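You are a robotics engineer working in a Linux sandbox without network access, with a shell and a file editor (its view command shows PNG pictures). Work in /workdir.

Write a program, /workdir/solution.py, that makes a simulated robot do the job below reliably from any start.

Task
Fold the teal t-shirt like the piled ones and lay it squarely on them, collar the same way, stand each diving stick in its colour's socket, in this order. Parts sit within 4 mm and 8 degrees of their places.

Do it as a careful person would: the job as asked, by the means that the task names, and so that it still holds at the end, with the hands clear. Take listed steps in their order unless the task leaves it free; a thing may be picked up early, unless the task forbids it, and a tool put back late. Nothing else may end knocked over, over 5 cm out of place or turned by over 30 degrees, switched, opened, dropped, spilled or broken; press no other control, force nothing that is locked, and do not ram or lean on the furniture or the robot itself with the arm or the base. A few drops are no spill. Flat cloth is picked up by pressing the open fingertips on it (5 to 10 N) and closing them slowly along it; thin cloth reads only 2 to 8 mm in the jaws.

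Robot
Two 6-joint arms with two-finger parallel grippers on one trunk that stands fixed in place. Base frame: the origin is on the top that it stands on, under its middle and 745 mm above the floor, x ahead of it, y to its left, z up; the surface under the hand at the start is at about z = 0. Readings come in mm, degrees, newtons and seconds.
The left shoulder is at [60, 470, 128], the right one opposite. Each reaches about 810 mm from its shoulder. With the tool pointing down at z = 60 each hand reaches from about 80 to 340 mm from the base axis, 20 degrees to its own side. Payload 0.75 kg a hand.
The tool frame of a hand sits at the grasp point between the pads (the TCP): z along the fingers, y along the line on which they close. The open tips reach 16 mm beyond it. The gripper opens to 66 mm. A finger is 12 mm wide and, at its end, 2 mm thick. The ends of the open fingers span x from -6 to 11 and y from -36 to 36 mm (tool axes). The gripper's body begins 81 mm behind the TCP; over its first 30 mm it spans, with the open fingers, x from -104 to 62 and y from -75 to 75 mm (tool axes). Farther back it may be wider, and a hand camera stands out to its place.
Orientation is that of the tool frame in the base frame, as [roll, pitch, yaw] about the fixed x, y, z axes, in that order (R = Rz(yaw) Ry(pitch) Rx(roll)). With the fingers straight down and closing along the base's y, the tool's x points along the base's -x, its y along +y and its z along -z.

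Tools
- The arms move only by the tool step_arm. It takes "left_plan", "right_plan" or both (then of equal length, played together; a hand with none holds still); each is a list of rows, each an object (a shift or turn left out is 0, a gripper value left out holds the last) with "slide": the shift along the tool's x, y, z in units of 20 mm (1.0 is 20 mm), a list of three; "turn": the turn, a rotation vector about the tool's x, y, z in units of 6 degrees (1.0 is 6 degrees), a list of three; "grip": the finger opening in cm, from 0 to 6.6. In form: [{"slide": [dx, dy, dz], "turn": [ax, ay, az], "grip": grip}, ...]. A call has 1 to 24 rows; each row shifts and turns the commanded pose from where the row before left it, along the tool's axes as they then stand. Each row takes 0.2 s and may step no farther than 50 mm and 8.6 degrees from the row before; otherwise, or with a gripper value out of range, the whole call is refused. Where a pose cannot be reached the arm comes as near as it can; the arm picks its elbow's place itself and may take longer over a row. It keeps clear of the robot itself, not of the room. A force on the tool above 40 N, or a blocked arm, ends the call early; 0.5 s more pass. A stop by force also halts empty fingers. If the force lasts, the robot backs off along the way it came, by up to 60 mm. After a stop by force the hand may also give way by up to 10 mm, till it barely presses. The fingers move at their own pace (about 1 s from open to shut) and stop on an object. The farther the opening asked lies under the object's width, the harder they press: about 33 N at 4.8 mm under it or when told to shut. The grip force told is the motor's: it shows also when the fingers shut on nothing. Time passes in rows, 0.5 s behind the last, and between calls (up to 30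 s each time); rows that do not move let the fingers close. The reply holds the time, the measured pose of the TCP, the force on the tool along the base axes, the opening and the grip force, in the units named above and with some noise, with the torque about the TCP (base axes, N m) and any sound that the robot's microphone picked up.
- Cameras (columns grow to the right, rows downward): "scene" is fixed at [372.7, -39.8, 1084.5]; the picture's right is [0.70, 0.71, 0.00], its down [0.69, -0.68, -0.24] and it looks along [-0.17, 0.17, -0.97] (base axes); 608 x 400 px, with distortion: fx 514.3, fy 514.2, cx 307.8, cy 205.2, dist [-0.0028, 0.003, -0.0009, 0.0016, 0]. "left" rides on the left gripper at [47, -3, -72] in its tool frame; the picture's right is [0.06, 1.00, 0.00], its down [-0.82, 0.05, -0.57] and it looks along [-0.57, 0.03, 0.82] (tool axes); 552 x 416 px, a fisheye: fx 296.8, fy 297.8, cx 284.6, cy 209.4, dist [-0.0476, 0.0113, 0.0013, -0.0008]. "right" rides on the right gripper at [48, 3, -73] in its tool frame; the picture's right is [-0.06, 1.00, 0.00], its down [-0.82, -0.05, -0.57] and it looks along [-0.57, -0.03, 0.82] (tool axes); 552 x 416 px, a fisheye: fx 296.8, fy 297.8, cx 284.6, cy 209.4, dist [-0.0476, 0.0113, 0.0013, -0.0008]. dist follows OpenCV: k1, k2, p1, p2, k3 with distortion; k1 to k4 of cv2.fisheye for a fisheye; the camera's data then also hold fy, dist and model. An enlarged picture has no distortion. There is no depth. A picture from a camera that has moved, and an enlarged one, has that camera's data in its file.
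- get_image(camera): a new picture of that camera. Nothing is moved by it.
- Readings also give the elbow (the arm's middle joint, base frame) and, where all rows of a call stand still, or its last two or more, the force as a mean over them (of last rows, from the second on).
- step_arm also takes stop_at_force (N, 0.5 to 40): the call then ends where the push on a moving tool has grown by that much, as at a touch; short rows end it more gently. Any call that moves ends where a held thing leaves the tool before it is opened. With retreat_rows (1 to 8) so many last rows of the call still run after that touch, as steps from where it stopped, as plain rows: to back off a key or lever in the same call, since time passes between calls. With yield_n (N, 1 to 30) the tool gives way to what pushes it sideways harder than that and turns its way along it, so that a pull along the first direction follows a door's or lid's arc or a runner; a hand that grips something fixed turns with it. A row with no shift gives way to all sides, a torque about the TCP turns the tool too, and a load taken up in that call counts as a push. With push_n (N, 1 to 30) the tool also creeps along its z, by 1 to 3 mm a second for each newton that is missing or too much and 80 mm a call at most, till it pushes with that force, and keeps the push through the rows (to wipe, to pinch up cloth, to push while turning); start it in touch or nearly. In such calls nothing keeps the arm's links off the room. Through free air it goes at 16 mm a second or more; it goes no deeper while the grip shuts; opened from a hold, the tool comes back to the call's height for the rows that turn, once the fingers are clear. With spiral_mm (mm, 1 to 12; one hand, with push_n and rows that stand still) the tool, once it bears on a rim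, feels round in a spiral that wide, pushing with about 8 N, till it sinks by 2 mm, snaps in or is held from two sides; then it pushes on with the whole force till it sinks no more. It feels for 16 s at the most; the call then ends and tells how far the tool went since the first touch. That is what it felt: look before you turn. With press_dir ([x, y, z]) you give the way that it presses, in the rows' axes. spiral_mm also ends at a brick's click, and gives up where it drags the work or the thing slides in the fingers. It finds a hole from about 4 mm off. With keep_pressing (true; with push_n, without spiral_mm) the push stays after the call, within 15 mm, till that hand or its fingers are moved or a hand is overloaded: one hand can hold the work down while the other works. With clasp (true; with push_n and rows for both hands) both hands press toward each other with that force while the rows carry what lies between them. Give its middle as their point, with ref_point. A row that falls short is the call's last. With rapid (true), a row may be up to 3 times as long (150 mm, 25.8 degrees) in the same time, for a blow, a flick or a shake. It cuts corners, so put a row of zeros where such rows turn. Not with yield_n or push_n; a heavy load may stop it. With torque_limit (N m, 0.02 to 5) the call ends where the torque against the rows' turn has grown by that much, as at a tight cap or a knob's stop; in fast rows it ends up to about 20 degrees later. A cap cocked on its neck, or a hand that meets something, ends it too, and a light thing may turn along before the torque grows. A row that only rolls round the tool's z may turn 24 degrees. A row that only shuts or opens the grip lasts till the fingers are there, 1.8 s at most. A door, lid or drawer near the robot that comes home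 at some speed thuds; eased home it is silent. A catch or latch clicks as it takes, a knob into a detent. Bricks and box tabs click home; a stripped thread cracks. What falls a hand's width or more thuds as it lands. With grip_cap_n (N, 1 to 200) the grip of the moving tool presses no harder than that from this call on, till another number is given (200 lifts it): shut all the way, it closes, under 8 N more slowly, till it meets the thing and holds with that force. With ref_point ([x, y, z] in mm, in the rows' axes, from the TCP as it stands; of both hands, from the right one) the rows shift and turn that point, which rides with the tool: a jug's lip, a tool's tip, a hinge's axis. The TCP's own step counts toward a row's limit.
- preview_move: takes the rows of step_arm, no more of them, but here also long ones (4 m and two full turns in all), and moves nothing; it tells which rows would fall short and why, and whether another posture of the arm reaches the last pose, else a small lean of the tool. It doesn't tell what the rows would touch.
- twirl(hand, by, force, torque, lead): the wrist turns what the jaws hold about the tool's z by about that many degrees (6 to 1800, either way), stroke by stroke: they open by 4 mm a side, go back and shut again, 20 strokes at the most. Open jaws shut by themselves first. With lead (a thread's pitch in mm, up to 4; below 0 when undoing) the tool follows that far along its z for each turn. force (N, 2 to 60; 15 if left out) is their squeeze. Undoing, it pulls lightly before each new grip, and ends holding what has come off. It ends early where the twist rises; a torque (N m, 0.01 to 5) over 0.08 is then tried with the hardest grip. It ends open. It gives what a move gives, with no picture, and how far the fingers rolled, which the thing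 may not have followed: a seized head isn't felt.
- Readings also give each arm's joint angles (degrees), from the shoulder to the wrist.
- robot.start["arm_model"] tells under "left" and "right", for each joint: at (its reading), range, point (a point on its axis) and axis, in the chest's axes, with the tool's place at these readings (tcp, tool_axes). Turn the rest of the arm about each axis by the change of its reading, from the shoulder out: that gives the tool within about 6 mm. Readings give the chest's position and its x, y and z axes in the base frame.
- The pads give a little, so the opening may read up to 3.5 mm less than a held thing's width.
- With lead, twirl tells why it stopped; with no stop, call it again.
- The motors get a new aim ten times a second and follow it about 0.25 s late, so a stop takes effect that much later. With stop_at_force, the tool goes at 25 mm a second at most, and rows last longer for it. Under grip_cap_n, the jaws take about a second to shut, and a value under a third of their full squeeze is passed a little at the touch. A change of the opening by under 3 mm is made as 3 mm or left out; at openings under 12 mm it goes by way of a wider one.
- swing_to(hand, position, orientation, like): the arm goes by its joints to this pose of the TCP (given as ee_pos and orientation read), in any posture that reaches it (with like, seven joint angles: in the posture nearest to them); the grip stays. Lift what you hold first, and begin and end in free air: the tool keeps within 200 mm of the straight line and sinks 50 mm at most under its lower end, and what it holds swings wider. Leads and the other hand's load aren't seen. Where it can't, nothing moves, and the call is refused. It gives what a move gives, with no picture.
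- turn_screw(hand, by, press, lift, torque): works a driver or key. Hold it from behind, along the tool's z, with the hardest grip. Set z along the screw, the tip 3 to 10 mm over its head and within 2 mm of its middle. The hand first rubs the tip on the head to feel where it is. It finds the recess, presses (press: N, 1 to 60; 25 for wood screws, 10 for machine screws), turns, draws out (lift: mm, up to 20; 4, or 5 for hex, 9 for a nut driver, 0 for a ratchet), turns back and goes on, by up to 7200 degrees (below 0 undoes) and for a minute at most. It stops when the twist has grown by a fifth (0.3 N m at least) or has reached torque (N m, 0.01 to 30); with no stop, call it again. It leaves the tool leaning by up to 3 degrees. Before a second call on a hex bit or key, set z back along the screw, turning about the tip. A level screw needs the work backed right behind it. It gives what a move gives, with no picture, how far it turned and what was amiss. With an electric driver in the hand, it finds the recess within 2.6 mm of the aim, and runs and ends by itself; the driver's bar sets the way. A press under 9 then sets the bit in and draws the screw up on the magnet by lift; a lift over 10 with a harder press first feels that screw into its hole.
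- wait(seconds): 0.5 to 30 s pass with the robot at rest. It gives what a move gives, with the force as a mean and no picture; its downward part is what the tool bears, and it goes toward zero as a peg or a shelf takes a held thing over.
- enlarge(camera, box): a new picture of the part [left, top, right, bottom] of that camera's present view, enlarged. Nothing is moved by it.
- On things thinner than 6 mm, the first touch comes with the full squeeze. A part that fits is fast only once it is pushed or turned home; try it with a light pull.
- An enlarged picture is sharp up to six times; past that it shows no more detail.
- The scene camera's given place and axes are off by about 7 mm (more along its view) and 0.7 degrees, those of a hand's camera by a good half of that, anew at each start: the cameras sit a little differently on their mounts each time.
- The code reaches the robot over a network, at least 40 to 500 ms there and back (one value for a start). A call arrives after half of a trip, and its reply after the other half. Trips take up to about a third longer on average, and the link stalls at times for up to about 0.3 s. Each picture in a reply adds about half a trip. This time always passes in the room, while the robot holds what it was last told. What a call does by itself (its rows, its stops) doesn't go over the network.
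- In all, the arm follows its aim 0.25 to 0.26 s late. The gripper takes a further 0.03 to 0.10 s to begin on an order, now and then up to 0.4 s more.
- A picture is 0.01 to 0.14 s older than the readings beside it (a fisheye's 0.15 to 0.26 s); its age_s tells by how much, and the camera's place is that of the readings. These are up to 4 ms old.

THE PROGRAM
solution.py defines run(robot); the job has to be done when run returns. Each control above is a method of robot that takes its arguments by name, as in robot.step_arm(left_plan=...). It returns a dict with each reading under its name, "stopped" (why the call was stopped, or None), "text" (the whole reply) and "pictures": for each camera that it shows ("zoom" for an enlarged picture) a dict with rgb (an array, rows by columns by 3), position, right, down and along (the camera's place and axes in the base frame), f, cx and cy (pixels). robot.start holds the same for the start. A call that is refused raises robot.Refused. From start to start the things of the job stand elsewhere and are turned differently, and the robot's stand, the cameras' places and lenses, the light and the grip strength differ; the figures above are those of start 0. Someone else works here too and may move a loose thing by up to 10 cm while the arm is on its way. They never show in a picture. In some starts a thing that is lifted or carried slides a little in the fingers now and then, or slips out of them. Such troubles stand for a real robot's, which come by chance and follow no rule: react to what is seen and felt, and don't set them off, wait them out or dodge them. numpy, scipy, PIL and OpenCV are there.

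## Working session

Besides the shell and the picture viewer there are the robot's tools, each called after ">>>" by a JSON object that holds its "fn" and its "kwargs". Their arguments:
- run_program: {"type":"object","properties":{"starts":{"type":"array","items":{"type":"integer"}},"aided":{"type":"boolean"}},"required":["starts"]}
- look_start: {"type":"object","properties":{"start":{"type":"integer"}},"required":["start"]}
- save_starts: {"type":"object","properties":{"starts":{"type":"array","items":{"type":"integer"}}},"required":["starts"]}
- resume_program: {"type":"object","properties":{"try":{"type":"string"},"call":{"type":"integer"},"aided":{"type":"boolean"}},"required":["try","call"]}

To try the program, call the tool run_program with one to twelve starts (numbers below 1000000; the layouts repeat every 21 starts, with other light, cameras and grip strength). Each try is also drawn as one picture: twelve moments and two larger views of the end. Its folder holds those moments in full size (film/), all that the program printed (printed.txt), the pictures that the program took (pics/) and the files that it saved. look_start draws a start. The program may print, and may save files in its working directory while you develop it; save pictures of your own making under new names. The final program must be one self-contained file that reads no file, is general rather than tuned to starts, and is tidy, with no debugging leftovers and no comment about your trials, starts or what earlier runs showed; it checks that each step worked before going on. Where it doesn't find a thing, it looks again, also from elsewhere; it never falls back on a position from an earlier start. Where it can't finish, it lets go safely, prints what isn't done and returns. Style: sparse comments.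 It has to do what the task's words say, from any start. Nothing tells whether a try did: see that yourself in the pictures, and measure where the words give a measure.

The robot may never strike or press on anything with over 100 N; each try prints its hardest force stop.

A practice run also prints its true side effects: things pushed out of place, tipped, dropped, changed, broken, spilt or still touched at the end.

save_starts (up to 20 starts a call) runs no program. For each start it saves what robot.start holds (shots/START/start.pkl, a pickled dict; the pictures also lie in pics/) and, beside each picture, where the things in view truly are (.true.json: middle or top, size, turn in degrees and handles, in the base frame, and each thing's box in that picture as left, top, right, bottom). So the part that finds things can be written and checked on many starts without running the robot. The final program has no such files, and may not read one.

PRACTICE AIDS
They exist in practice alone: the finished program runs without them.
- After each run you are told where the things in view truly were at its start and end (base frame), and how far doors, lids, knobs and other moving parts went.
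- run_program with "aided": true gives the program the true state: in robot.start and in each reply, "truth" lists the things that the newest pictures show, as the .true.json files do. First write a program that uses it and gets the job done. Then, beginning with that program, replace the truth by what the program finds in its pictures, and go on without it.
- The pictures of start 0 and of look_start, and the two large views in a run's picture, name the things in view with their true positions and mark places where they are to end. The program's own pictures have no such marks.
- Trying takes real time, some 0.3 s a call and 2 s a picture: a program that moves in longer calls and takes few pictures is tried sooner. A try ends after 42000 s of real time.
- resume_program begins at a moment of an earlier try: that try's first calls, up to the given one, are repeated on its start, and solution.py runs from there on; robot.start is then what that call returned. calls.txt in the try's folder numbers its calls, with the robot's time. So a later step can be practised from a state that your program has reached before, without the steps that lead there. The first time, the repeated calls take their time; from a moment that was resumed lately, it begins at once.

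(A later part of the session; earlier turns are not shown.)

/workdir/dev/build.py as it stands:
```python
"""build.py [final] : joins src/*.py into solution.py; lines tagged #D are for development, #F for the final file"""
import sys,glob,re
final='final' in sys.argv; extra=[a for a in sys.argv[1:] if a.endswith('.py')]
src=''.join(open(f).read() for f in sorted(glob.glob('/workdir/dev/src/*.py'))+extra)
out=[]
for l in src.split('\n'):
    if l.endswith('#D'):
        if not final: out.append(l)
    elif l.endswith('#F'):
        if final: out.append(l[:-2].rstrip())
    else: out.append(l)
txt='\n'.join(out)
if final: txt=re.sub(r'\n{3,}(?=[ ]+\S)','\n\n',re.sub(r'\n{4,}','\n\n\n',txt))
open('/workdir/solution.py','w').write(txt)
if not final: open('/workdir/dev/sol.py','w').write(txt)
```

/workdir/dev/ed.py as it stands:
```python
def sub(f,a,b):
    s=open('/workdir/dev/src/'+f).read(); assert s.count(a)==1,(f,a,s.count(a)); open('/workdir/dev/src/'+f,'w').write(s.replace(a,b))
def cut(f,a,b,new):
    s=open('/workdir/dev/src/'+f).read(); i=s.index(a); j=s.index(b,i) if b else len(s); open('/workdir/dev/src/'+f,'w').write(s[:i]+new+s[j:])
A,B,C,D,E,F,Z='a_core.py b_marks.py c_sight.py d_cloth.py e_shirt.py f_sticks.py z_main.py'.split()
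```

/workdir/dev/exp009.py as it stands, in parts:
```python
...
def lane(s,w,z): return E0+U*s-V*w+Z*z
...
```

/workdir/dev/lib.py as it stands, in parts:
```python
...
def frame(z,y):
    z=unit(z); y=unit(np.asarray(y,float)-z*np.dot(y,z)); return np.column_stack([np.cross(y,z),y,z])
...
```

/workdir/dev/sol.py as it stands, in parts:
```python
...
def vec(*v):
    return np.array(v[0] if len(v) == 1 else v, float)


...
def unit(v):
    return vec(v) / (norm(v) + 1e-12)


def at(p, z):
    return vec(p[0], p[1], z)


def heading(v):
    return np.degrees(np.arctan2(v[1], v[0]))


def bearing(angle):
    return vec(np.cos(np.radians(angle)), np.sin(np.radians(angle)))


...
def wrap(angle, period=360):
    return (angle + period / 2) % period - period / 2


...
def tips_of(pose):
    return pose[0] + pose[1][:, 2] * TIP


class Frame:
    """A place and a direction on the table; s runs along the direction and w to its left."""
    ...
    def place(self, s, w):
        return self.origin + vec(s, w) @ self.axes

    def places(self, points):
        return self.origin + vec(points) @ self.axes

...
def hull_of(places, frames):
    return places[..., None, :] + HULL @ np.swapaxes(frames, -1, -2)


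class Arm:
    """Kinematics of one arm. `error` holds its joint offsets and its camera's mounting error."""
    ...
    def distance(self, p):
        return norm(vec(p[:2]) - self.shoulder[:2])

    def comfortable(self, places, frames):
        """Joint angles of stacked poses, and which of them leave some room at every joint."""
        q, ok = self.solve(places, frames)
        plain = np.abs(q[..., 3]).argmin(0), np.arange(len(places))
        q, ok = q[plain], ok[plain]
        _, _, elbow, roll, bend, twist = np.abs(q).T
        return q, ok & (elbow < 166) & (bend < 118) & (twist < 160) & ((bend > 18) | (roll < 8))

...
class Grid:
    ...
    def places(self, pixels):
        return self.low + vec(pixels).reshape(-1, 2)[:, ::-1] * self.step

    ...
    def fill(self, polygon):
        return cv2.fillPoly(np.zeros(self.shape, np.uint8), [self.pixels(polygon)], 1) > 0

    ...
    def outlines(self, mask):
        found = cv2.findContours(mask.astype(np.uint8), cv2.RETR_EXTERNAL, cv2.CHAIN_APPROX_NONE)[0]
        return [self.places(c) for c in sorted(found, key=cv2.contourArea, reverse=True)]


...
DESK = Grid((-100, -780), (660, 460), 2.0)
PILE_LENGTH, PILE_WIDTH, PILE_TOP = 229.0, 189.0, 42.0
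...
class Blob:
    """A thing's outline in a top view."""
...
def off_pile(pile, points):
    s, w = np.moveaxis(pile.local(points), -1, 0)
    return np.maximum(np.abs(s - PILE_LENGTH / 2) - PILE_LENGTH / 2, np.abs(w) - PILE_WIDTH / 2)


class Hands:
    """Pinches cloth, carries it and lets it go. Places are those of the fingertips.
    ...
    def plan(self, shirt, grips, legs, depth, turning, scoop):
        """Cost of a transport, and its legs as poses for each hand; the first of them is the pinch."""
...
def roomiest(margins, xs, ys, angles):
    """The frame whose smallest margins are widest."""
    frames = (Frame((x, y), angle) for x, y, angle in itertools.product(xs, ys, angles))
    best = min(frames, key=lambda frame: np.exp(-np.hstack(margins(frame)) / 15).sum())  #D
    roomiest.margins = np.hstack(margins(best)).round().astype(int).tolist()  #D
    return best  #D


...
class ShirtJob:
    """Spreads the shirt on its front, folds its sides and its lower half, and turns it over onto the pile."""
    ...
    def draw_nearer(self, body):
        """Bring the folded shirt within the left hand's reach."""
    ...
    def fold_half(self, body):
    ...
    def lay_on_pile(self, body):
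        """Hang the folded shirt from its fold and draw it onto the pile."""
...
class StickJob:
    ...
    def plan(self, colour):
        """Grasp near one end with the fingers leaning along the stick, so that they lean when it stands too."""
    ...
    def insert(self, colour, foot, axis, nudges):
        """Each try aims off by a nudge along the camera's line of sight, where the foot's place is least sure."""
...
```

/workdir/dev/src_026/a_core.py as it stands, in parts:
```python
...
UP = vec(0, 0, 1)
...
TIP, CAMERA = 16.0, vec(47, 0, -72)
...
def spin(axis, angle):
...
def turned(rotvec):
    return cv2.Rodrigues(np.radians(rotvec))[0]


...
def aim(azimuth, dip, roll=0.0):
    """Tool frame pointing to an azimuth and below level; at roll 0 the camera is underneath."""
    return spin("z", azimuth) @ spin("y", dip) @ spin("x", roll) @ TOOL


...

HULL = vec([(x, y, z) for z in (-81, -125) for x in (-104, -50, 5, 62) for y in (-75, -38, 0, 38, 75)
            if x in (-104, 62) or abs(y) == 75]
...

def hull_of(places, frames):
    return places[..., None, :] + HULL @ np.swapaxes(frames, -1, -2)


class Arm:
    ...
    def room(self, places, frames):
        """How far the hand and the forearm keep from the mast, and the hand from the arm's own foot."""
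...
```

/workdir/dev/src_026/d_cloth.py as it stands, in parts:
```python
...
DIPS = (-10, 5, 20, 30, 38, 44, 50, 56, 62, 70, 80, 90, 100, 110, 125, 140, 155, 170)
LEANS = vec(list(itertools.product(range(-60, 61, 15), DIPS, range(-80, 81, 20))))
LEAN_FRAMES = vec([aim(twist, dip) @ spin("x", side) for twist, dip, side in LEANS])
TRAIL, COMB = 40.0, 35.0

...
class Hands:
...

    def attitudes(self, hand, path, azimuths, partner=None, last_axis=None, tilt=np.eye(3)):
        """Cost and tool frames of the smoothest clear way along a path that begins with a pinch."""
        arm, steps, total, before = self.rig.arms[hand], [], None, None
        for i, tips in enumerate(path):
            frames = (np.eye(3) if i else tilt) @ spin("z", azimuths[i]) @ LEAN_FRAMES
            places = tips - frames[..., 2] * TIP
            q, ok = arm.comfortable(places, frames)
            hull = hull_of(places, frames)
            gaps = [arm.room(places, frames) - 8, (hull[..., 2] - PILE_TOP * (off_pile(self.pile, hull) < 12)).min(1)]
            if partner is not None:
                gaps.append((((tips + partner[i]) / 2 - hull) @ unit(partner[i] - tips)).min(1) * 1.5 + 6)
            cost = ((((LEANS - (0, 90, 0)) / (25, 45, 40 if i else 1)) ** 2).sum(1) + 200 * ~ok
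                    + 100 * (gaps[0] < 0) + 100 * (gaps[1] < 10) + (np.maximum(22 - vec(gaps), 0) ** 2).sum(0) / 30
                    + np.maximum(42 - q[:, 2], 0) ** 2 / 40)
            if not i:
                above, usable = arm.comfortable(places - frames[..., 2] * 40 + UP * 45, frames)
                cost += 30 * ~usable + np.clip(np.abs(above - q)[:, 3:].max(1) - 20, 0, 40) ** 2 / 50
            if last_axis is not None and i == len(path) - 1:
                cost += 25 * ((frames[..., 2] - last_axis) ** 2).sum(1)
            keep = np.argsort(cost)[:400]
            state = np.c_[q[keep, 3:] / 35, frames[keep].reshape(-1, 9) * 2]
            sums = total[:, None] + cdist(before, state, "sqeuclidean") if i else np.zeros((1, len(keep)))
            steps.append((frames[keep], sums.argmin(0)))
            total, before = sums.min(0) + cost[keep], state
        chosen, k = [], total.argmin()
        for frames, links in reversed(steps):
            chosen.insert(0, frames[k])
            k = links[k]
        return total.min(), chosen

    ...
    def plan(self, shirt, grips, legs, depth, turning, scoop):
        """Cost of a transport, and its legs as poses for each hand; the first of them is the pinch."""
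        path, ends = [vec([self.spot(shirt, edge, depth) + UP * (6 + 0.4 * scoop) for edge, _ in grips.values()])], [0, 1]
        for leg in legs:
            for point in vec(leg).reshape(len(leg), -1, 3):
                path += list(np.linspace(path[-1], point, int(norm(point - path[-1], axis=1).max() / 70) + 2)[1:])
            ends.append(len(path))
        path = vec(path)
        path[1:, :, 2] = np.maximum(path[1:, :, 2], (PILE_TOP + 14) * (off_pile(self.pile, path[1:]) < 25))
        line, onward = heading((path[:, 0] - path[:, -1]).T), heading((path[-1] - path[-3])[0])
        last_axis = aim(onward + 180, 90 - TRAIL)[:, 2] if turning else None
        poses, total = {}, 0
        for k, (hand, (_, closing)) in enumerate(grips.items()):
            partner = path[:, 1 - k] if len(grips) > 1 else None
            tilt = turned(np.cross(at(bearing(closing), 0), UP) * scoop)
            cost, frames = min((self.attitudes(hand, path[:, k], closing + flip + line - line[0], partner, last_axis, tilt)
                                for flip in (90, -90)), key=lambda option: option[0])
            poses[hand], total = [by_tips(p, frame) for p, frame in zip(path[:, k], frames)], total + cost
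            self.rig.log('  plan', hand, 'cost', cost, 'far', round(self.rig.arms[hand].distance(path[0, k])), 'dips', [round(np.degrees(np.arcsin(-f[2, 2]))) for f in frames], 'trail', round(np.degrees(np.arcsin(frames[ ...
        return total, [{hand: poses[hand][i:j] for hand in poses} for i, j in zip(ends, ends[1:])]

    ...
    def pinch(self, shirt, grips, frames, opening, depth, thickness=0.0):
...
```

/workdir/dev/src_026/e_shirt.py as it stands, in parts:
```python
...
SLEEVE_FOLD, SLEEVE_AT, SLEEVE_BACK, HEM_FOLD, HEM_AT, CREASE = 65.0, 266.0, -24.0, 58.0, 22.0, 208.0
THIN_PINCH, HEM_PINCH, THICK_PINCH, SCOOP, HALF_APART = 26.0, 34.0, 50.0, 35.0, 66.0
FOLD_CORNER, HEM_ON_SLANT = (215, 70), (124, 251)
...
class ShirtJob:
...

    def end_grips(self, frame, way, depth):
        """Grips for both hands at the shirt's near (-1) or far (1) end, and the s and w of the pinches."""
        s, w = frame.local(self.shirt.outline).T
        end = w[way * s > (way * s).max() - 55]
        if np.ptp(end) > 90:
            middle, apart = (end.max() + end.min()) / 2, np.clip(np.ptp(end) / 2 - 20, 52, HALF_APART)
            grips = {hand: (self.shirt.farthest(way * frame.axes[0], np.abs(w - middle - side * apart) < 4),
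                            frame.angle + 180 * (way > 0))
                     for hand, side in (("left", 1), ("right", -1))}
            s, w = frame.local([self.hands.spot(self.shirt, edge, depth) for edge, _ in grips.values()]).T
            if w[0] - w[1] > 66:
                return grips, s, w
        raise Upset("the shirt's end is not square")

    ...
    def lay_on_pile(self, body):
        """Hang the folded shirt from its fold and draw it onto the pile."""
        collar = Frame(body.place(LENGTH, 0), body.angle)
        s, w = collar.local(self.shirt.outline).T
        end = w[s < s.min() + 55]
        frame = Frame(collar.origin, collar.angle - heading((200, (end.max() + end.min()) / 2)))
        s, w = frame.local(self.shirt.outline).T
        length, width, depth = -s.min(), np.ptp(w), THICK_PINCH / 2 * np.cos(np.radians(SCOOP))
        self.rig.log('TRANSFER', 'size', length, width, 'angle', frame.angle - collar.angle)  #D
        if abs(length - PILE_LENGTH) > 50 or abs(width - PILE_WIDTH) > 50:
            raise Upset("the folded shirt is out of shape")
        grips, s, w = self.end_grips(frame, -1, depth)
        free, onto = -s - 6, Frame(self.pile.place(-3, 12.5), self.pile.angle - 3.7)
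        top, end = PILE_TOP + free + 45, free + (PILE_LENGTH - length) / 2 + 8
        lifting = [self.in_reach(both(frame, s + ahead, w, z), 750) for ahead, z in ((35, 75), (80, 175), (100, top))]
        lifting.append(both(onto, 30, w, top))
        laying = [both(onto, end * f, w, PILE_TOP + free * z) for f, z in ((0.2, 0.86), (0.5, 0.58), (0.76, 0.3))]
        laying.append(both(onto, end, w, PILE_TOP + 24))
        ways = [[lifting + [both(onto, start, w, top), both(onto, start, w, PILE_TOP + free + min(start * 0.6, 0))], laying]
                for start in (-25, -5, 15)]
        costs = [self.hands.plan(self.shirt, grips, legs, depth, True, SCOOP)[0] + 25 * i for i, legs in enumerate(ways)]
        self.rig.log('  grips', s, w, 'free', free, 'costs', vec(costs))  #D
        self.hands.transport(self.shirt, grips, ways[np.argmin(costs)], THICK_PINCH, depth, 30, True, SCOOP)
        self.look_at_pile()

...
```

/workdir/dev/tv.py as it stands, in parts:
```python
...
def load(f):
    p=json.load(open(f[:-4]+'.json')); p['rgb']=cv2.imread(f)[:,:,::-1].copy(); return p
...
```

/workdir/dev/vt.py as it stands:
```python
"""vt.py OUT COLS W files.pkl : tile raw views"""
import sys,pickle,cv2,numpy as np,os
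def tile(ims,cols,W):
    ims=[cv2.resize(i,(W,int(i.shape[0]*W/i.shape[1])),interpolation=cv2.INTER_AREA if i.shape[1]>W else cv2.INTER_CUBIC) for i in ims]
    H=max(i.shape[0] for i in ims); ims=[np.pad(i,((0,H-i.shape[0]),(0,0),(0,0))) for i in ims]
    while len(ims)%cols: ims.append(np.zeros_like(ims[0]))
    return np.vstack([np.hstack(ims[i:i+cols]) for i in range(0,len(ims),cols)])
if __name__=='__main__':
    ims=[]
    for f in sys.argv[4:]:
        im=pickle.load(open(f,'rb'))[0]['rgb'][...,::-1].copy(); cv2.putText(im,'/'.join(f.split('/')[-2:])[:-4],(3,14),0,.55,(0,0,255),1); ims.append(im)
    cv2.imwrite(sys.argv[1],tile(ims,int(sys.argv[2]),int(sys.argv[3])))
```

```bash
cd /workdir/dev
cat > h.py <<'E'
"""h.py [half] [v] K.. : plan the transfer (or half fold) for a synthetic package"""
import sys,os,pickle,json; sys.path.insert(0,'/workdir/dev')
import sol; from sol import *
class R:
    def __init__(s,start): s.arms={h:Arm(h,start) for h in('left','right')}; s.truth={}
    def log(s,*a): pass
def blob(poly):
    o=DESK.outlines(DESK.fill(poly))[0]; b=Blob(o,np.zeros((*DESK.shape,3),np.float32),np.ones(DESK.shape,bool)); b.height=0; return b
sym=lambda h:h+[(s,-w) for s,w in h[::-1]]; neck=[(419,60),(428,49),(420,35),(413,20),(411,0.1)]
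def job(k):
    start=pickle.load(open(f'/workdir/shots/{k}/start.pkl','rb'))
    T={t['name']:t for c in('scene','left','right') for t in json.load(open(f'/workdir/shots/{k}/pics/000_{c}.true.json'))['things']}
    j=ShirtJob.__new__(ShirtJob); j.rig=R(start); j.left,j.right=j.rig.arms['left'],j.rig.arms['right']
    t=T['folded white t-shirt']; a=wrap(t['yaw']-90); j.pile=Frame(vec(t['centre'][:2])-bearing(a)*114.5,a)
    j.sticks=vec([vec(t['centre'][:2])+(0,d) for n,t in T.items() if 'diving' in n for d in(-60,0,60)]); j.edge=510 if k in(3,17,20) else 564
    f=f'/tmp/lane{k}.pkl'
    if os.path.exists(f): j.lane=Frame(*pickle.load(open(f,'rb')))
    else:
        j.lane=roomiest(j.lane_margins, range(90, 240, 10), range(-440, -100, 10), range(0, 31, 3)); pickle.dump((j.lane.origin,j.lane.angle),open(f,'wb'))
    j.hands=Hands(j.rig,j.pile,j.lane.place(270,40),j.edge); j.look_at_pile=lambda:None
    return j
def nearer(j,body,shape):
    j.shirt=blob(body.places(shape)); old=j.hands.transport
    def look(*a):
        import inspect; m=[x.frame.f_locals['moved'] for x in inspect.stack() if x.function=='draw_nearer'][0]; j.shirt=blob(m.places(shape))
    j.hands.transport=lambda *a,**k:None; j.look=look; j.follow=lambda b,*a:b
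    body=j.draw_nearer(body); j.hands.transport=old; j.look=lambda *a:None; return body
def go(k,half,verbose,W=85):
    j=job(k); body=Frame(j.lane.origin,j.lane.angle)
    body=nearer(j,body,sym([(0,75),(200,W),(405,W)]+neck))
    if not half: body=nearer(j,body,sym([(203,W),(405,W)]+neck))
    def transport(shirt,grips,legs,opening,depth,stride,turning=False,scoop=0.0,**kw):
        t=time.time(); cost,st=j.hands.plan(shirt,grips,legs,depth,turning,scoop,**kw); out=[]
        P={h:[p for s in st for p in s[h]] for h in grips}; line=unit(at(vec([tips_of(p) for p in P['left']])[0]-tips_of(P['right'][0]),0))
        lines=[heading(tips_of(a)-tips_of(b)) for a,b in zip(P['left'],P['right'])]
        box=hull_of(np.zeros(3),np.eye(3))
        gap=min(cdist(hull_of(*a),hull_of(*b)).min() for a,b in zip(P['left'],P['right']))
        for h in grips:
            az=[grips[h][1]+90+l-lines[0] for l in lines]
            tw=[np.degrees(np.arcsin(f[:2,1]@bearing(a))) for (p,f),a in zip(P[h],az)]
            ln=[np.degrees(np.arcsin(-f[:2,2]@bearing(a))) for (p,f),a in zip(P[h],az)]
            fw=[np.degrees(np.arcsin(f[:2,2]@bearing(a-90))) for (p,f),a in zip(P[h],az)]
            ok=[j.rig.arms[h].comfortable(p[None],f[None]) for p,f in P[h]]; bad=sum(not o[1][0] for o in ok)
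            low=min((hull_of(p,f)[:,2]-PILE_TOP*(off_pile(j.pile,hull_of(p,f))<12)).min() for p,f in P[h])
            I=lambda v:' '.join(f'{x:3.0f}' for x in v)
            if verbose: out.append(f'\n  {h} far {j.rig.arms[h].distance(P[h][0][0]):.0f} q0 {I(ok[0][0][0])} cam.y {P[h][0][1][1,0]:.1f} bad {bad} low {low:.0f}\n   twist {I(tw)}\n   lean  {I(ln)}\n   fwd   {I(fw)}')
            else: out.append(f'| {h[0]} far {j.rig.arms[h].distance(P[h][0][0]):3.0f} tw0 {tw[0]:3.0f} twmax {max(map(abs,tw)):3.0f} lean {ln[0]:3.0f} [{min(ln):3.0f} {max(ln):3.0f}] end {ln[-1]:3.0f} fwd {fw[0]:3.0f}/{fw[-1]:3.0f} bad {bad} low {low:3.0f}')
        print(f'{k:2d} body {body.angle:3.0f} cost {cost:4.0f} gap {gap:3.0f}',*out,flush=True)
    j.hands.transport=transport
    try: j.fold_half(body) if half else j.lay_on_pile(body)
    except Upset as u: print(k,'UPSET',u)
if __name__=='__main__':
    for k in [int(a) for a in sys.argv[1:] if a.isdigit()] or range(21): go(k,'half' in sys.argv,'v' in sys.argv)
E
python build.py; (python h.py 0 1 2 3 4 5 6 7 8 9 10 > /tmp/h0.txt &  python h.py 11 12 13 14 15 16 17 18 19 20 > /tmp/h1.txt; wait); cat /tmp/h0.txt /tmp/h1.txt
```

```text
 0 body   0 cost   72 gap  37 | l far 620 tw0  15 twmax  15 lean  19 [ 15  46] end  15 fwd  28/-40 bad 0 low  31 | r far 354 tw0   0 twmax  11 lean -28 [-32 -28] end -31 fwd  30/-32 bad 0 low  23
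 1 body   6 cost   67 gap  30 | l far 671 tw0 -45 twmax  45 lean  34 [ 25  54] end  25 fwd  -6/-34 bad 0 low  26 | r far 376 tw0  30 twmax  30 lean -30 [-30 -10] end -15 fwd  14/-40 bad 0 low  32
 2 body   8 cost  218 gap  31 | l far 704 tw0 -30 twmax  30 lean  39 [ 31  70] end  31 fwd   6/-12 bad 0 low -15 | r far 316 tw0  30 twmax  30 lean -30 [-33 -17] end -17 fwd  14/-36 bad 0 low  32
 3 body   0 cost   66 gap  32 | l far 663 tw0   0 twmax  17 lean  28 [ 28  54] end  31 fwd  30/-32 bad 0 low  13 | r far 346 tw0  30 twmax  30 lean -30 [-33  -9] end  -9 fwd  14/-20 bad 0 low  32
 4 body   0 cost   63 gap  33 | l far 629 tw0  -0 twmax  16 lean  28 [ 25  48] end  25 fwd  30/-34 bad 0 low  13 | r far 354 tw0  30 twmax  30 lean -30 [-33 -10] end -19 fwd  14/-20 bad 0 low  32
 5 body  24 cost   55 gap  42 | l far 640 tw0 -15 twmax  15 lean  33 [ 25  46] end  25 fwd  21/-34 bad 0 low  23 | r far 388 tw0  15 twmax  15 lean -19 [-24  -9] end -24 fwd  28/-14 bad 0 low  31
 6 body  18 cost   70 gap  48 | l far 706 tw0  -0 twmax  11 lean  34 [ 28  70] end  32 fwd  28/-20 bad 0 low  14 | r far 365 tw0  15 twmax  26 lean -19 [-35 -15] end -15 fwd  28/-40 bad 0 low  31
 7 body   0 cost   62 gap  18 | l far 659 tw0  45 twmax  45 lean  24 [  9  58] end   9 fwd   8/-20 bad 0 low  27 | r far 358 tw0  30 twmax  30 lean -30 [-33  -9] end  -9 fwd  14/-20 bad 0 low  32
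 8 body   0 cost   57 gap  33 | l far 629 tw0 -15 twmax  16 lean  33 [ 25  48] end  25 fwd  21/-34 bad 0 low  23 | r far 354 tw0  30 twmax  30 lean -30 [-33 -10] end -19 fwd  14/-20 bad 0 low  32
 9 body   9 cost  192 gap  19 | l far 674 tw0  30 twmax  30 lean  30 [  9  65] end   9 fwd  14/-20 bad 0 low -10 | r far 314 tw0  30 twmax  30 lean -30 [-33  -9] end  -9 fwd  14/-20 bad 0 low  32
10 body  15 cost  205 gap  21 | l far 696 tw0 -30 twmax  30 lean  34 [ 25  70] end  25 fwd  10/-34 bad 0 low -12 | r far 334 tw0  30 twmax  30 lean -30 [-30  -9] end  -9 fwd  14/-20 bad 0 low  32
11 body   0 cost   79 gap  21 | l far 629 tw0 -15 twmax  16 lean  33 [ 25  48] end  25 fwd  21/-34 bad 0 low  23 | r far 355 tw0 -30 twmax  30 lean -34 [-37 -28] end -31 fwd  10/ 12 bad 0 low  30
12 body  13 cost  204 gap  27 | l far 696 tw0  30 twmax  42 lean  30 [  8  66] end   8 fwd  14/-40 bad 0 low -10 | r far 339 tw0 -15 twmax  15 lean -10 [-10  -9] end  -9 fwd  37/-20 bad 0 low  24
13 body   0 cost   68 gap  30 | l far 629 tw0  -0 twmax  16 lean  28 [ 25  48] end  25 fwd  30/-34 bad 0 low  23 | r far 354 tw0  30 twmax  42 lean -30 [-30 -15] end -15 fwd  14/-40 bad 0 low  32
14 body   0 cost   59 gap  37 | l far 645 tw0   0 twmax  17 lean  28 [ 28  54] end  31 fwd  30/-32 bad 0 low  13 | r far 358 tw0  30 twmax  30 lean -30 [-30 -19] end -19 fwd  14/-20 bad 0 low  32
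15 body   0 cost   60 gap  40 | l far 629 tw0  -0 twmax  16 lean  28 [ 25  48] end  25 fwd  30/-34 bad 0 low  23 | r far 354 tw0  30 twmax  30 lean -30 [-34 -10] end -24 fwd  14/-14 bad 0 low  32
16 body  17 cost   66 gap  30 | l far 707 tw0 -15 twmax  15 lean  38 [ 25  70] end  25 fwd  18/-34 bad 0 low  23 | r far 255 tw0  30 twmax  30 lean -30 [-35 -15] end -15 fwd  14/-40 bad 0 low  32
17 body   0 cost  106 gap  28 | l far 614 tw0   0 twmax  14 lean  28 [ 25  43] end  25 fwd  30/-34 bad 0 low  23 | r far 348 tw0  30 twmax  69 lean -30 [-37 -19] end -26 fwd  14/-28 bad 0 low  32
18 body  24 cost   67 gap  25 | l far 673 tw0   0 twmax   5 lean  28 [ 25  53] end  25 fwd  30/-34 bad 0 low  22 | r far 380 tw0  15 twmax  42 lean -19 [-26  -8] end  -8 fwd  28/-40 bad 0 low  31
19 body  24 cost   61 gap  23 | l far 682 tw0 -45 twmax  45 lean  31 [ 25  60] end  25 fwd  -1/-34 bad 0 low  12 | r far 375 tw0  15 twmax  15 lean -19 [-24  -9] end  -9 fwd  28/-20 bad 0 low  31
20 body   0 cost   80 gap  52 | l far 613 tw0  15 twmax  15 lean  34 [ 15  46] end  15 fwd  20/-40 bad 0 low  16 | r far 348 tw0 -30 twmax  30 lean -34 [-50 -28] end -42 fwd  10/-10 bad 0 low  30
```

```bash
cd /workdir/dev; cat > /tmp/e1.py <<'E'
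import sys; sys.path.insert(0,'/workdir/dev')
from ed import *
cut(A,'HULL = vec(','def hull_of','''HULL = vec([(x, y * j, z) for z in (-81, -125) for j in (1, -1)
            for x, y in ((-104, 0), (-104, 28), (-65, 36), (-38, 75), (0, 75), (38, 75), (62, 30), (62, 0))]
           + [(x * i + 2, y * j, z) for x, y, z in ((10, 32, -20), (15, 50, -55), (50, 50, -200))
              for i in (1, -1) for j in (1, -1)] + [(65, 20, -64), (65, -20, -64)])


''')
cut(D,'LEANS = vec(','TRAIL, COMB','''LOOSE = vec(list(itertools.product(range(-60, 61, 15), DIPS, range(-80, 81, 20))))
LOOSE_FRAMES = vec([aim(twist, dip) @ spin("x", side) for twist, dip, side in LOOSE])
SQUARE = vec(list(itertools.product((-50, -30, -16, -8, 0, 8, 16, 30, 50), DIPS, range(-60, 61, 10))))
SQUARE_FRAMES = vec([spin("z", twist) @ spin("x", side) @ aim(0, dip) for twist, dip, side in SQUARE])
''')
cut(D,'    def attitudes(','            if not i:\n','''    def attitudes(self, hand, path, azimuths, partner=None, last_axis=None, scoop=0.0):
        """Cost and tool frames of the smoothest clear way along a path that begins with a pinch.

        A way that ends along last_axis makes a fold, so it keeps the fingers square to the edge that they hold.
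        """
        arm, steps, total, before = self.rig.arms[hand], [], None, None
        leans, lattice, slack = (LOOSE, LOOSE_FRAMES, (25, 25)) if last_axis is None else (SQUARE, SQUARE_FRAMES, (3, 11))
        for i, tips in enumerate(path):
            frames = spin("z", azimuths[i]) @ lattice
            places = tips - frames[..., 2] * TIP
            q, ok = arm.comfortable(places, frames)
            hull = hull_of(places, frames)
            gaps = [arm.room(places, frames) - 8, (hull[..., 2] - PILE_TOP * (off_pile(self.pile, hull) < 12)).min(1)]
            if partner is not None:
                gaps.append((((tips + partner[i]) / 2 - hull) @ unit(partner[i] - tips)).min(1) * 1.5 + 6)
            off = (leans - (0, 90, 0)) / (slack[1], 45, 40) if i else (leans - (0, 90, scoop)) / (slack[0], 45, 1 + abs(scoop) / 6)
            cost = ((off ** 2).sum(1) + 200 * ~ok
                    + 100 * (gaps[0] < 0) + 100 * (gaps[1] < 10) + (np.maximum(22 - vec(gaps), 0) ** 2).sum(0) / 30
                    + np.maximum(42 - q[:, 2], 0) ** 2 / 40)
''')
sub(D,'''            tilt = turned(np.cross(at(bearing(closing), 0), UP) * scoop)
            cost, frames = min((self.attitudes(hand, path[:, k], closing + flip + line - line[0], partner, last_axis, tilt)
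                                for flip in (90, -90)), key=lambda option: option[0])''',
'''            cost, frames = min((self.attitudes(hand, path[:, k], closing + 90 * flip + line - line[0], partner,
                                               last_axis, -flip * scoop) for flip in (1, -1)), key=lambda option: option[0])''')
E
python /tmp/e1.py; python build.py; cat > hh.sh <<'E'
python h.py $* 0 1 2 3 4 5 6 7 8 9 10 > /tmp/h0.txt &  python h.py $* 11 12 13 14 15 16 17 18 19 20 > /tmp/h1.txt; wait; cat /tmp/h0.txt /tmp/h1.txt
E
sh hh.sh
```

```text
 0 body   0 cost   64 gap  38 | l far 618 tw0   0 twmax   0 lean  35 [ 10  35] end  10 fwd  16/-29 bad 0 low  29 | r far 358 tw0   0 twmax   6 lean -28 [-34 -28] end -28 fwd   9/-26 bad 0 low  31
 1 body   6 cost   59 gap  21 | l far 672 tw0   8 twmax   8 lean  23 [ 10  61] end  10 fwd  16/-29 bad 0 low  21 | r far 377 tw0  -0 twmax   8 lean -10 [-32 -10] end -10 fwd  20/-29 bad 0 low  41
 2 body   8 cost  197 gap  16 | l far 705 tw0   8 twmax   8 lean  31 [ 28  70] end  28 fwd  21/-18 bad 0 low  -1 | r far 314 tw0   0 twmax   0 lean -34 [-34 -28] end -28 fwd  16/-26 bad 0 low  31
 3 body   0 cost   56 gap  38 | l far 663 tw0   0 twmax   7 lean  28 [ 28  55] end  28 fwd  26/-26 bad 0 low  27 | r far 348 tw0   0 twmax   0 lean -10 [-50 -10] end -10 fwd  20/-29 bad 0 low  41
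 4 body   0 cost   56 gap  41 | l far 630 tw0  -0 twmax   0 lean  28 [ 28  40] end  28 fwd  26/-26 bad 0 low  27 | r far 357 tw0  -0 twmax   7 lean -10 [-50 -10] end -16 fwd  20/-31 bad 0 low  41
 5 body  24 cost   43 gap  45 | l far 642 tw0   0 twmax   0 lean  28 [ 28  46] end  28 fwd  26/-26 bad 0 low  27 | r far 388 tw0   0 twmax   0 lean -20 [-20 -10] end -20 fwd  28/ -9 bad 0 low  31
 6 body  18 cost   64 gap  23 | l far 706 tw0  -0 twmax   0 lean  34 [ 28  70] end  28 fwd  24/-26 bad 0 low  18 | r far 367 tw0  -0 twmax   0 lean -28 [-28 -28] end -28 fwd  18/-26 bad 0 low  31
 7 body   0 cost   52 gap  22 | l far 659 tw0   0 twmax   7 lean  20 [ 10  46] end  10 fwd  19/-29 bad 0 low  21 | r far 359 tw0  -0 twmax  16 lean -10 [-35 -10] end -10 fwd  20/-29 bad 0 low  41
 8 body   0 cost   52 gap  41 | l far 629 tw0  -0 twmax   0 lean  28 [ 28  40] end  28 fwd  26/-26 bad 0 low  27 | r far 356 tw0  -0 twmax  16 lean -10 [-35 -10] end -20 fwd  20/-19 bad 0 low  41
 9 body   9 cost   75 gap  31 | l far 675 tw0  -8 twmax   8 lean  23 [ 23  60] end  28 fwd  16/-26 bad 0 low  17 | r far 315 tw0   0 twmax  14 lean -10 [-35 -10] end -10 fwd  20/-29 bad 0 low  41
10 body  15 cost  168 gap  41 | l far 696 tw0  -0 twmax   6 lean  34 [ 28  60] end  28 fwd  16/-26 bad 0 low  -1 | r far 329 tw0  -0 twmax   0 lean -10 [-10 -10] end -10 fwd  39/-29 bad 0 low  26
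11 body   0 cost   67 gap  38 | l far 630 tw0  -0 twmax   0 lean  28 [ 28  40] end  28 fwd  26/-26 bad 0 low  27 | r far 357 tw0  -0 twmax   0 lean -10 [-35 -10] end -35 fwd  20/  8 bad 0 low  41
12 body  13 cost  170 gap  39 | l far 696 tw0  -0 twmax   6 lean  28 [ 25  60] end  25 fwd  26/-33 bad 0 low  -1 | r far 339 tw0  -0 twmax   0 lean -10 [-10 -10] end -10 fwd  39/-29 bad 0 low  26
13 body   0 cost   73 gap  30 | l far 629 tw0  -0 twmax   0 lean  28 [ 28  40] end  28 fwd  26/-26 bad 0 low  27 | r far 353 tw0   0 twmax   4 lean -34 [-34 -27] end -28 fwd  16/-26 bad 0 low  31
14 body   0 cost   51 gap  38 | l far 645 tw0   0 twmax   7 lean  28 [ 28  48] end  28 fwd  26/-26 bad 0 low  27 | r far 360 tw0   0 twmax   8 lean -10 [-35 -10] end -20 fwd  20/-19 bad 0 low  41
15 body   0 cost   52 gap  41 | l far 629 tw0  -0 twmax   0 lean  28 [ 28  40] end  28 fwd  26/-26 bad 0 low  27 | r far 356 tw0  -0 twmax   8 lean -10 [-35 -10] end -20 fwd  20/ -9 bad 0 low  41
16 body  17 cost   61 gap  23 | l far 707 tw0  -0 twmax   0 lean  40 [ 28  60] end  28 fwd  23/-26 bad 0 low  21 | r far 254 tw0   0 twmax   7 lean -28 [-30 -28] end -28 fwd  18/-26 bad 0 low  34
17 body   0 cost  102 gap  26 | l far 614 tw0   0 twmax   0 lean  28 [ 28  40] end  28 fwd  26/-26 bad 0 low  27 | r far 345 tw0   7 twmax   7 lean -30 [-30 -27] end -28 fwd  29/-26 bad 0 low  24
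18 body  24 cost   66 gap  24 | l far 672 tw0   0 twmax   0 lean  34 [ 28  52] end  28 fwd  24/-26 bad 0 low  24 | r far 382 tw0   0 twmax   6 lean -28 [-28 -25] end -25 fwd  18/-33 bad 0 low  26
19 body  24 cost   39 gap  44 | l far 681 tw0   0 twmax   0 lean  34 [ 28  60] end  28 fwd  24/-26 bad 0 low  24 | r far 375 tw0   0 twmax   0 lean -20 [-20 -10] end -10 fwd  28/-20 bad 0 low  31
20 body   0 cost   74 gap  52 | l far 613 tw0   0 twmax   8 lean  35 [ 10  35] end  10 fwd  16/-29 bad 0 low  29 | r far 345 tw0   7 twmax   7 lean -30 [-46 -28] end -40 fwd  29/ -8 bad 0 low  24
```

```bash
cd /workdir/dev; cat > /tmp/e1.py <<'E'
import sys; sys.path.insert(0,'/workdir/dev')
from ed import *
sub(E,'THIN_PINCH, HEM_PINCH, THICK_PINCH, SCOOP, HALF_APART = 26.0, 34.0, 50.0, 35.0, 66.0','THIN_PINCH, HEM_PINCH, THICK_PINCH, SCOOP, FOLD_GRIP = 26.0, 34.0, 50.0, 30.0, 46.0')
sub(E,'def end_grips(self, frame, way, depth):','def end_grips(self, frame, way, depth, apart=None):')
sub(E,'middle, apart = (end.max() + end.min()) / 2, np.clip(np.ptp(end) / 2 - 20, 52, HALF_APART)','middle, apart = (end.max() + end.min()) / 2, apart or np.clip(np.ptp(end) / 2 - 20, 52, 66)')
sub(E,'''        grips, s, w = self.end_grips(frame, -1, depth)
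        free''','''        grips, s, w = self.end_grips(frame, -1, depth, FOLD_GRIP)
        free''')
sub(D,'1 + abs(scoop) / 6','1 + abs(scoop) / 10')
sub('../h.py','''low=min((hull_of(p,f)[:,2]-PILE_TOP*(off_pile(j.pile,hull_of(p,f))<12)).min() for p,f in P[h])''','''lows=[(hull_of(p,f)[:,2]-PILE_TOP*(off_pile(j.pile,hull_of(p,f))<12)).min() for p,f in P[h]]; low=min(lows)''')
sub('../h.py','''\\n   fwd   {I(fw)}''','''\\n   fwd   {I(fw)}\\n   low   {I(lows)}''')
E
python /tmp/e1.py; python build.py; sh hh.sh; python h.py v 2 10 12 17
```

```text
 0 body   0 cost   80 gap  42 | l far 630 tw0   0 twmax   7 lean  35 [ 20  46] end  20 fwd  16/-28 bad 0 low  27 | r far 365 tw0  -8 twmax   8 lean -36 [-40 -34] end -34 fwd  12/-24 bad 0 low  28
 1 body   6 cost   83 gap  28 | l far 684 tw0   0 twmax   6 lean  28 [ 28  54] end  34 fwd  18/-24 bad 0 low  19 | r far 384 tw0   0 twmax   8 lean -20 [-35 -20] end -20 fwd  19/-28 bad 0 low  36
 2 body   8 cost  198 gap  38 | l far 709 tw0  -0 twmax   0 lean  34 [ 34  60] end  34 fwd  16/-24 bad 0 low  -3 | r far 322 tw0  -0 twmax  14 lean -20 [-46 -20] end -20 fwd  19/-28 bad 0 low  36
 3 body   0 cost   73 gap  43 | l far 674 tw0   0 twmax   6 lean  34 [ 34  54] end  34 fwd  24/-24 bad 0 low  22 | r far 353 tw0   0 twmax  14 lean -35 [-35 -20] end -20 fwd  16/-28 bad 0 low  27
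 4 body   0 cost   79 gap  43 | l far 642 tw0   0 twmax   7 lean  34 [ 34  48] end  34 fwd  24/-24 bad 0 low  22 | r far 363 tw0   0 twmax   6 lean -35 [-50 -20] end -20 fwd  16/-28 bad 0 low  27
 5 body  24 cost   53 gap  43 | l far 660 tw0   0 twmax   0 lean  34 [ 34  52] end  34 fwd  24/-24 bad 0 low  22 | r far 391 tw0   0 twmax   8 lean -20 [-21 -20] end -21 fwd  28/ -7 bad 0 low  29
 6 body  18 cost   76 gap  39 | l far 719 tw0   0 twmax   0 lean  40 [ 34  60] end  34 fwd  23/-24 bad 0 low  19 | r far 368 tw0   0 twmax  14 lean -20 [-40 -20] end -20 fwd  28/-28 bad 0 low  29
 7 body   0 cost   72 gap  25 | l far 672 tw0   0 twmax   5 lean  20 [ 20  44] end  20 fwd  19/-28 bad 0 low  19 | r far 366 tw0   0 twmax   8 lean -35 [-47 -20] end -20 fwd  16/-28 bad 0 low  27
 8 body   0 cost   74 gap  43 | l far 642 tw0   0 twmax   7 lean  34 [ 34  48] end  34 fwd  24/-24 bad 0 low  22 | r far 363 tw0   0 twmax  16 lean -35 [-35 -20] end -20 fwd  16/-19 bad 0 low  27
 9 body   9 cost   99 gap  32 | l far 683 tw0   0 twmax   0 lean  28 [ 28  60] end  34 fwd   9/-24 bad 0 low  12 | r far 323 tw0   0 twmax   7 lean -20 [-46 -20] end -20 fwd  19/-28 bad 0 low  36
10 body  15 cost  190 gap  43 | l far 710 tw0  -0 twmax   0 lean  34 [ 34  70] end  34 fwd  16/-24 bad 0 low  -3 | r far 336 tw0  -0 twmax   0 lean -35 [-35 -20] end -20 fwd  24/-28 bad 0 low  21
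11 body   0 cost   90 gap  40 | l far 642 tw0   0 twmax   7 lean  34 [ 34  48] end  34 fwd  24/-24 bad 0 low  22 | r far 363 tw0   0 twmax   8 lean -35 [-35 -20] end -33 fwd  16/ 13 bad 0 low  27
12 body  13 cost  200 gap  42 | l far 712 tw0  -8 twmax   8 lean  36 [ 34  70] end  34 fwd  12/-24 bad 0 low  -3 | r far 347 tw0  -0 twmax   0 lean -35 [-35 -20] end -20 fwd  24/-28 bad 0 low  21
13 body   0 cost   88 gap  27 | l far 642 tw0   0 twmax   7 lean  34 [ 34  48] end  34 fwd  24/-24 bad 0 low  22 | r far 363 tw0   0 twmax   5 lean -34 [-34 -34] end -34 fwd  16/-24 bad 0 low  28
14 body   0 cost   66 gap  25 | l far 659 tw0   0 twmax   8 lean  20 [ 20  46] end  20 fwd  19/-28 bad 0 low  19 | r far 368 tw0   8 twmax   8 lean -23 [-35 -20] end -20 fwd  16/-19 bad 0 low  36
15 body   0 cost   72 gap  43 | l far 642 tw0   0 twmax   6 lean  35 [ 20  45] end  20 fwd  16/-28 bad 0 low  19 | r far 363 tw0   0 twmax   0 lean -34 [-34 -34] end -34 fwd  16/-16 bad 0 low  29
16 body  17 cost   77 gap  22 | l far 721 tw0  -0 twmax   0 lean  46 [ 34  70] end  34 fwd  20/-24 bad 0 low  15 | r far 258 tw0   0 twmax   0 lean -34 [-34 -34] end -34 fwd  16/-24 bad 0 low  28
17 body   0 cost  119 gap  14 | l far 624 tw0   0 twmax   0 lean  34 [ 34  46] end  34 fwd  24/-24 bad 0 low  22 | r far 355 tw0   0 twmax   8 lean -28 [-34 -28] end -34 fwd  26/-24 bad 0 low  25
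18 body  24 cost   76 gap  38 | l far 691 tw0   0 twmax   0 lean  34 [ 34  60] end  34 fwd  24/-24 bad 0 low  22 | r far 382 tw0   0 twmax  12 lean -20 [-46 -20] end -20 fwd  28/-28 bad 0 low  29
19 body  24 cost   49 gap  43 | l far 699 tw0   0 twmax   0 lean  40 [ 34  60] end  34 fwd  23/-24 bad 0 low  19 | r far 376 tw0   0 twmax   0 lean -20 [-20 -20] end -20 fwd  28/-28 bad 0 low  29
20 body   0 cost   85 gap  25 | l far 625 tw0   0 twmax   8 lean  35 [ 20  47] end  20 fwd  16/-28 bad 0 low  27 | r far 358 tw0   0 twmax  16 lean -20 [-50 -20] end -48 fwd  19/-13 bad 0 low  35
 2 body   8 cost  198 gap  38 
  left far 709 q0  72  60  37 -14  46 -10 cam.y 0.8 bad 0 low -3
   twist  -0  -0  -0  -0  -0  -0   0  -0  -0  -0  -0   0   0   0  -0   0  -0  -0   0  -0
   lean   34  40  46  52  60  60  46  40  34  34  34  34  34  34  34  34  34  34  34  34
   fwd    16  15  14  18  14  19  20  15   8  -0  -0   0   0   0  -0   0  -0  -8 -16 -24
   low    -3  41  84 121 164 206 240 250 260 266 266 266 266 206 193 165 138 104  70  60 
  right far 322 q0  25  -4 143  39  21  70 cam.y 0.9 bad 0 low 36
   twist  -0  -0  -0  -0  -0  -0   0  -0  -0  -0  -0   7  14   6   7   0  -0  -0   0  -0
   lean  -20 -20 -20 -20 -20 -20 -20 -20 -20 -20 -35 -46 -40 -30 -31 -20 -20 -20 -20 -20
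   fwd    19   9   9   9   9   9  -0   0  -9 -19 -24 -25 -31 -37 -29 -28 -19 -19 -19 -28
   low    36 100 150 200 255 310 316 316 275 261 248 242 242 181 176 153 133 105  78  67
10 body  15 cost  190 gap  43 
  left far 710 q0  72  63  31 -19  51  -2 cam.y 0.9 bad 0 low -3
   twist  -0  -0  -0  -0   0  -0  -0  -0   0   0  -0  -0  -0  -0   0   0  -0   0  -0
   lean   34  40  46  52  60  70  60  46  40  34  34  34  34  34  34  34  34  34  34
   fwd    16  15  14  12   5  -0  -5  -7  -8 -16 -24 -39 -39 -32 -24 -24 -24 -24 -24
   low    -3  44  84 124 169 209 224 248 257 254 247 233 173 168 147 119  91  63  60 
  right far 336 q0  10   4 144  83  38   4 cam.y 0.7 bad 0 low 21
   twist  -0  -0  -0  -0   0  -0  -0  -0   0   0  -0  -0  -0  -0   0   0  -0   0  -0
   lean  -35 -35 -35 -20 -20 -20 -20 -20 -20 -20 -20 -20 -20 -20 -20 -20 -20 -20 -20
   fwd    24  16   8   9   9   9   0   0  -0   0   0   0   0   0  -0  -0  -9 -19 -28
   low    21  84 140 200 255 310 316 316 316 274 274 274 214 202 174 146 112  78  67
12 body  13 cost  200 gap  42 
  left far 712 q0  69  61  36 -10  45 -17 cam.y 0.8 bad 0 low -3
   twist  -8  -0  -0  -0  -0  -0   0   0  -0   0  -0  -0  -0   0  -0  -0   0   0   0
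   lean   36  46  46  52  60  70  60  46  40  34  34  34  34  34  34  34  34  34  34
   fwd    12  14  14  12  10   3   0  -7 -15 -24 -32 -46 -46 -32 -24 -16 -16 -16 -24
   low    -3  34  94 135 177 227 227 248 251 247 240 227 167 167 146 126  98  70  60 
  right far 347 q0  11   5 142  83  37   5 cam.y 0.7 bad 0 low 21
   twist  -0  -0  -0  -0  -0  -0   0   0  -0   0  -0  -0  -0   0  -0  -0   0   0   0
   lean  -35 -35 -35 -20 -20 -20 -20 -20 -20 -20 -20 -20 -20 -20 -20 -20 -20 -20 -20
   fwd    24  16   8   9   9   9   0  -0   0  -0   0   0   0   0   0   0  -9 -19 -28
   low    21  84 140 200 255 310 316 316 316 274 274 274 214 202 174 146 112  78  67
17 body   0 cost  119 gap  14 
  left far 624 q0  71  38  83 -37  20   2 cam.y 0.8 bad 0 low 22
   twist   0   0   0   0   0   0  -0   0  -0   0   0   0  -0  -0  -0  -0  -0  -0  -0   0   0   0
   lean   34  34  34  34  40  46  40  34  34  34  34  34  34  34  34  34  34  34  34  34  34  34
   fwd    24  24  24  24  23  20  15   8  -0   0   0   0  -0  -8 -16 -16  -8  -8  -8  -8 -16 -24
   low    22  79 129 179 232 284 295 304 291 275 268 268 268 262 256 196 189 161 133 105  71  60 
  right far 355 q0  46  -1 146  -4  -5 -47 cam.y -0.9 bad 0 low 25
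   twist   0   0   0   0   0   0  -0  -0   0   0  -0   0   0  -0  -8  -8  -0   0   0   0   0   0
   lean  -28 -34 -34 -34 -34 -34 -34 -34 -34 -34 -34 -34 -34 -34 -32 -32 -34 -34 -34 -34 -34 -34
   fwd    26   8   8   8   8   8   0   0  -0  -8 -16 -24 -32 -39 -51 -51 -39 -32 -24 -24 -24 -24
   low    25  92 142 192 248 304 310 310 310 304 298 291 251 235 214 154 162 141 120  92  64  28
```

```bash
cd /workdir/dev; python top.py /tmp/a.png 022 023 024; cat stage.py | head -30; cat obl.py | head -20
```

```text
"""stage.py RUN : top_z and mean z of the shirt at each look from the flat state on"""
import sys,glob,re,pickle
for d in sorted(glob.glob(f'/workdir/runs/{sys.argv[1]}_start*')):
    L=open(d+'/log.txt').read().split('\n'); out=[]; on=False; tag='flat'
    for i,l in enumerate(L):
        m=re.search(r'\] (FOLD|HALF|TRANSFER|NEARER|HEM)',l)
        if m: tag=m.group(1)[:4]
        if '] survey' in l and '] pile' not in L[i+1]:
            t=pickle.load(open(f'{d}/s{int(l[1:].split()[0]):03d}.pkl','rb'))[2]
            if tag=='HEM': out=[]
            if t: out.append(f"{tag}:{t['top_z']:.0f}/{t['centre'][2]:.0f}")
    print(d[-3:],' '.join(out[-7:]))
"""obl.py OUT RUN W cols starts.. : cropped oblique views of the result"""
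import sys,pickle; sys.path.insert(0,'/workdir/dev')
from sol import *
from vt import tile
out,run,W,cols=sys.argv[1:5]; ims=[]
for k in sys.argv[5:]:
    d=f'/workdir/runs/{run}_start{k}'
    for l in [l for l in open(d+'/log.txt') if '] oblique' in l][-2:]:
        im=pickle.load(open(f'{d}/v{int(l[1:].split()[0]):03d}.pkl','rb'))[0]['rgb']
        m=cv2.morphologyEx(coloured(im.astype(np.float32),'teal').astype(np.uint8),cv2.MORPH_OPEN,np.ones((5,5))); y,x=np.nonzero(m)
        cy,cx=(int(np.median(y)),int(np.median(x))) if len(y) else (200,270)
        im=np.pad(im,((120,120),(190,190),(0,0)))[cy+10:cy+250,cx:cx+380,::-1]; im=np.clip(im*(150/np.percentile(im.max(2),70)),0,255).astype(np.uint8).copy()
        cv2.putText(im,k,(3,18),0,.7,(0,0,255),2); ims.append(im)
cv2.imwrite(out,tile(ims,int(cols),int(W)))
```

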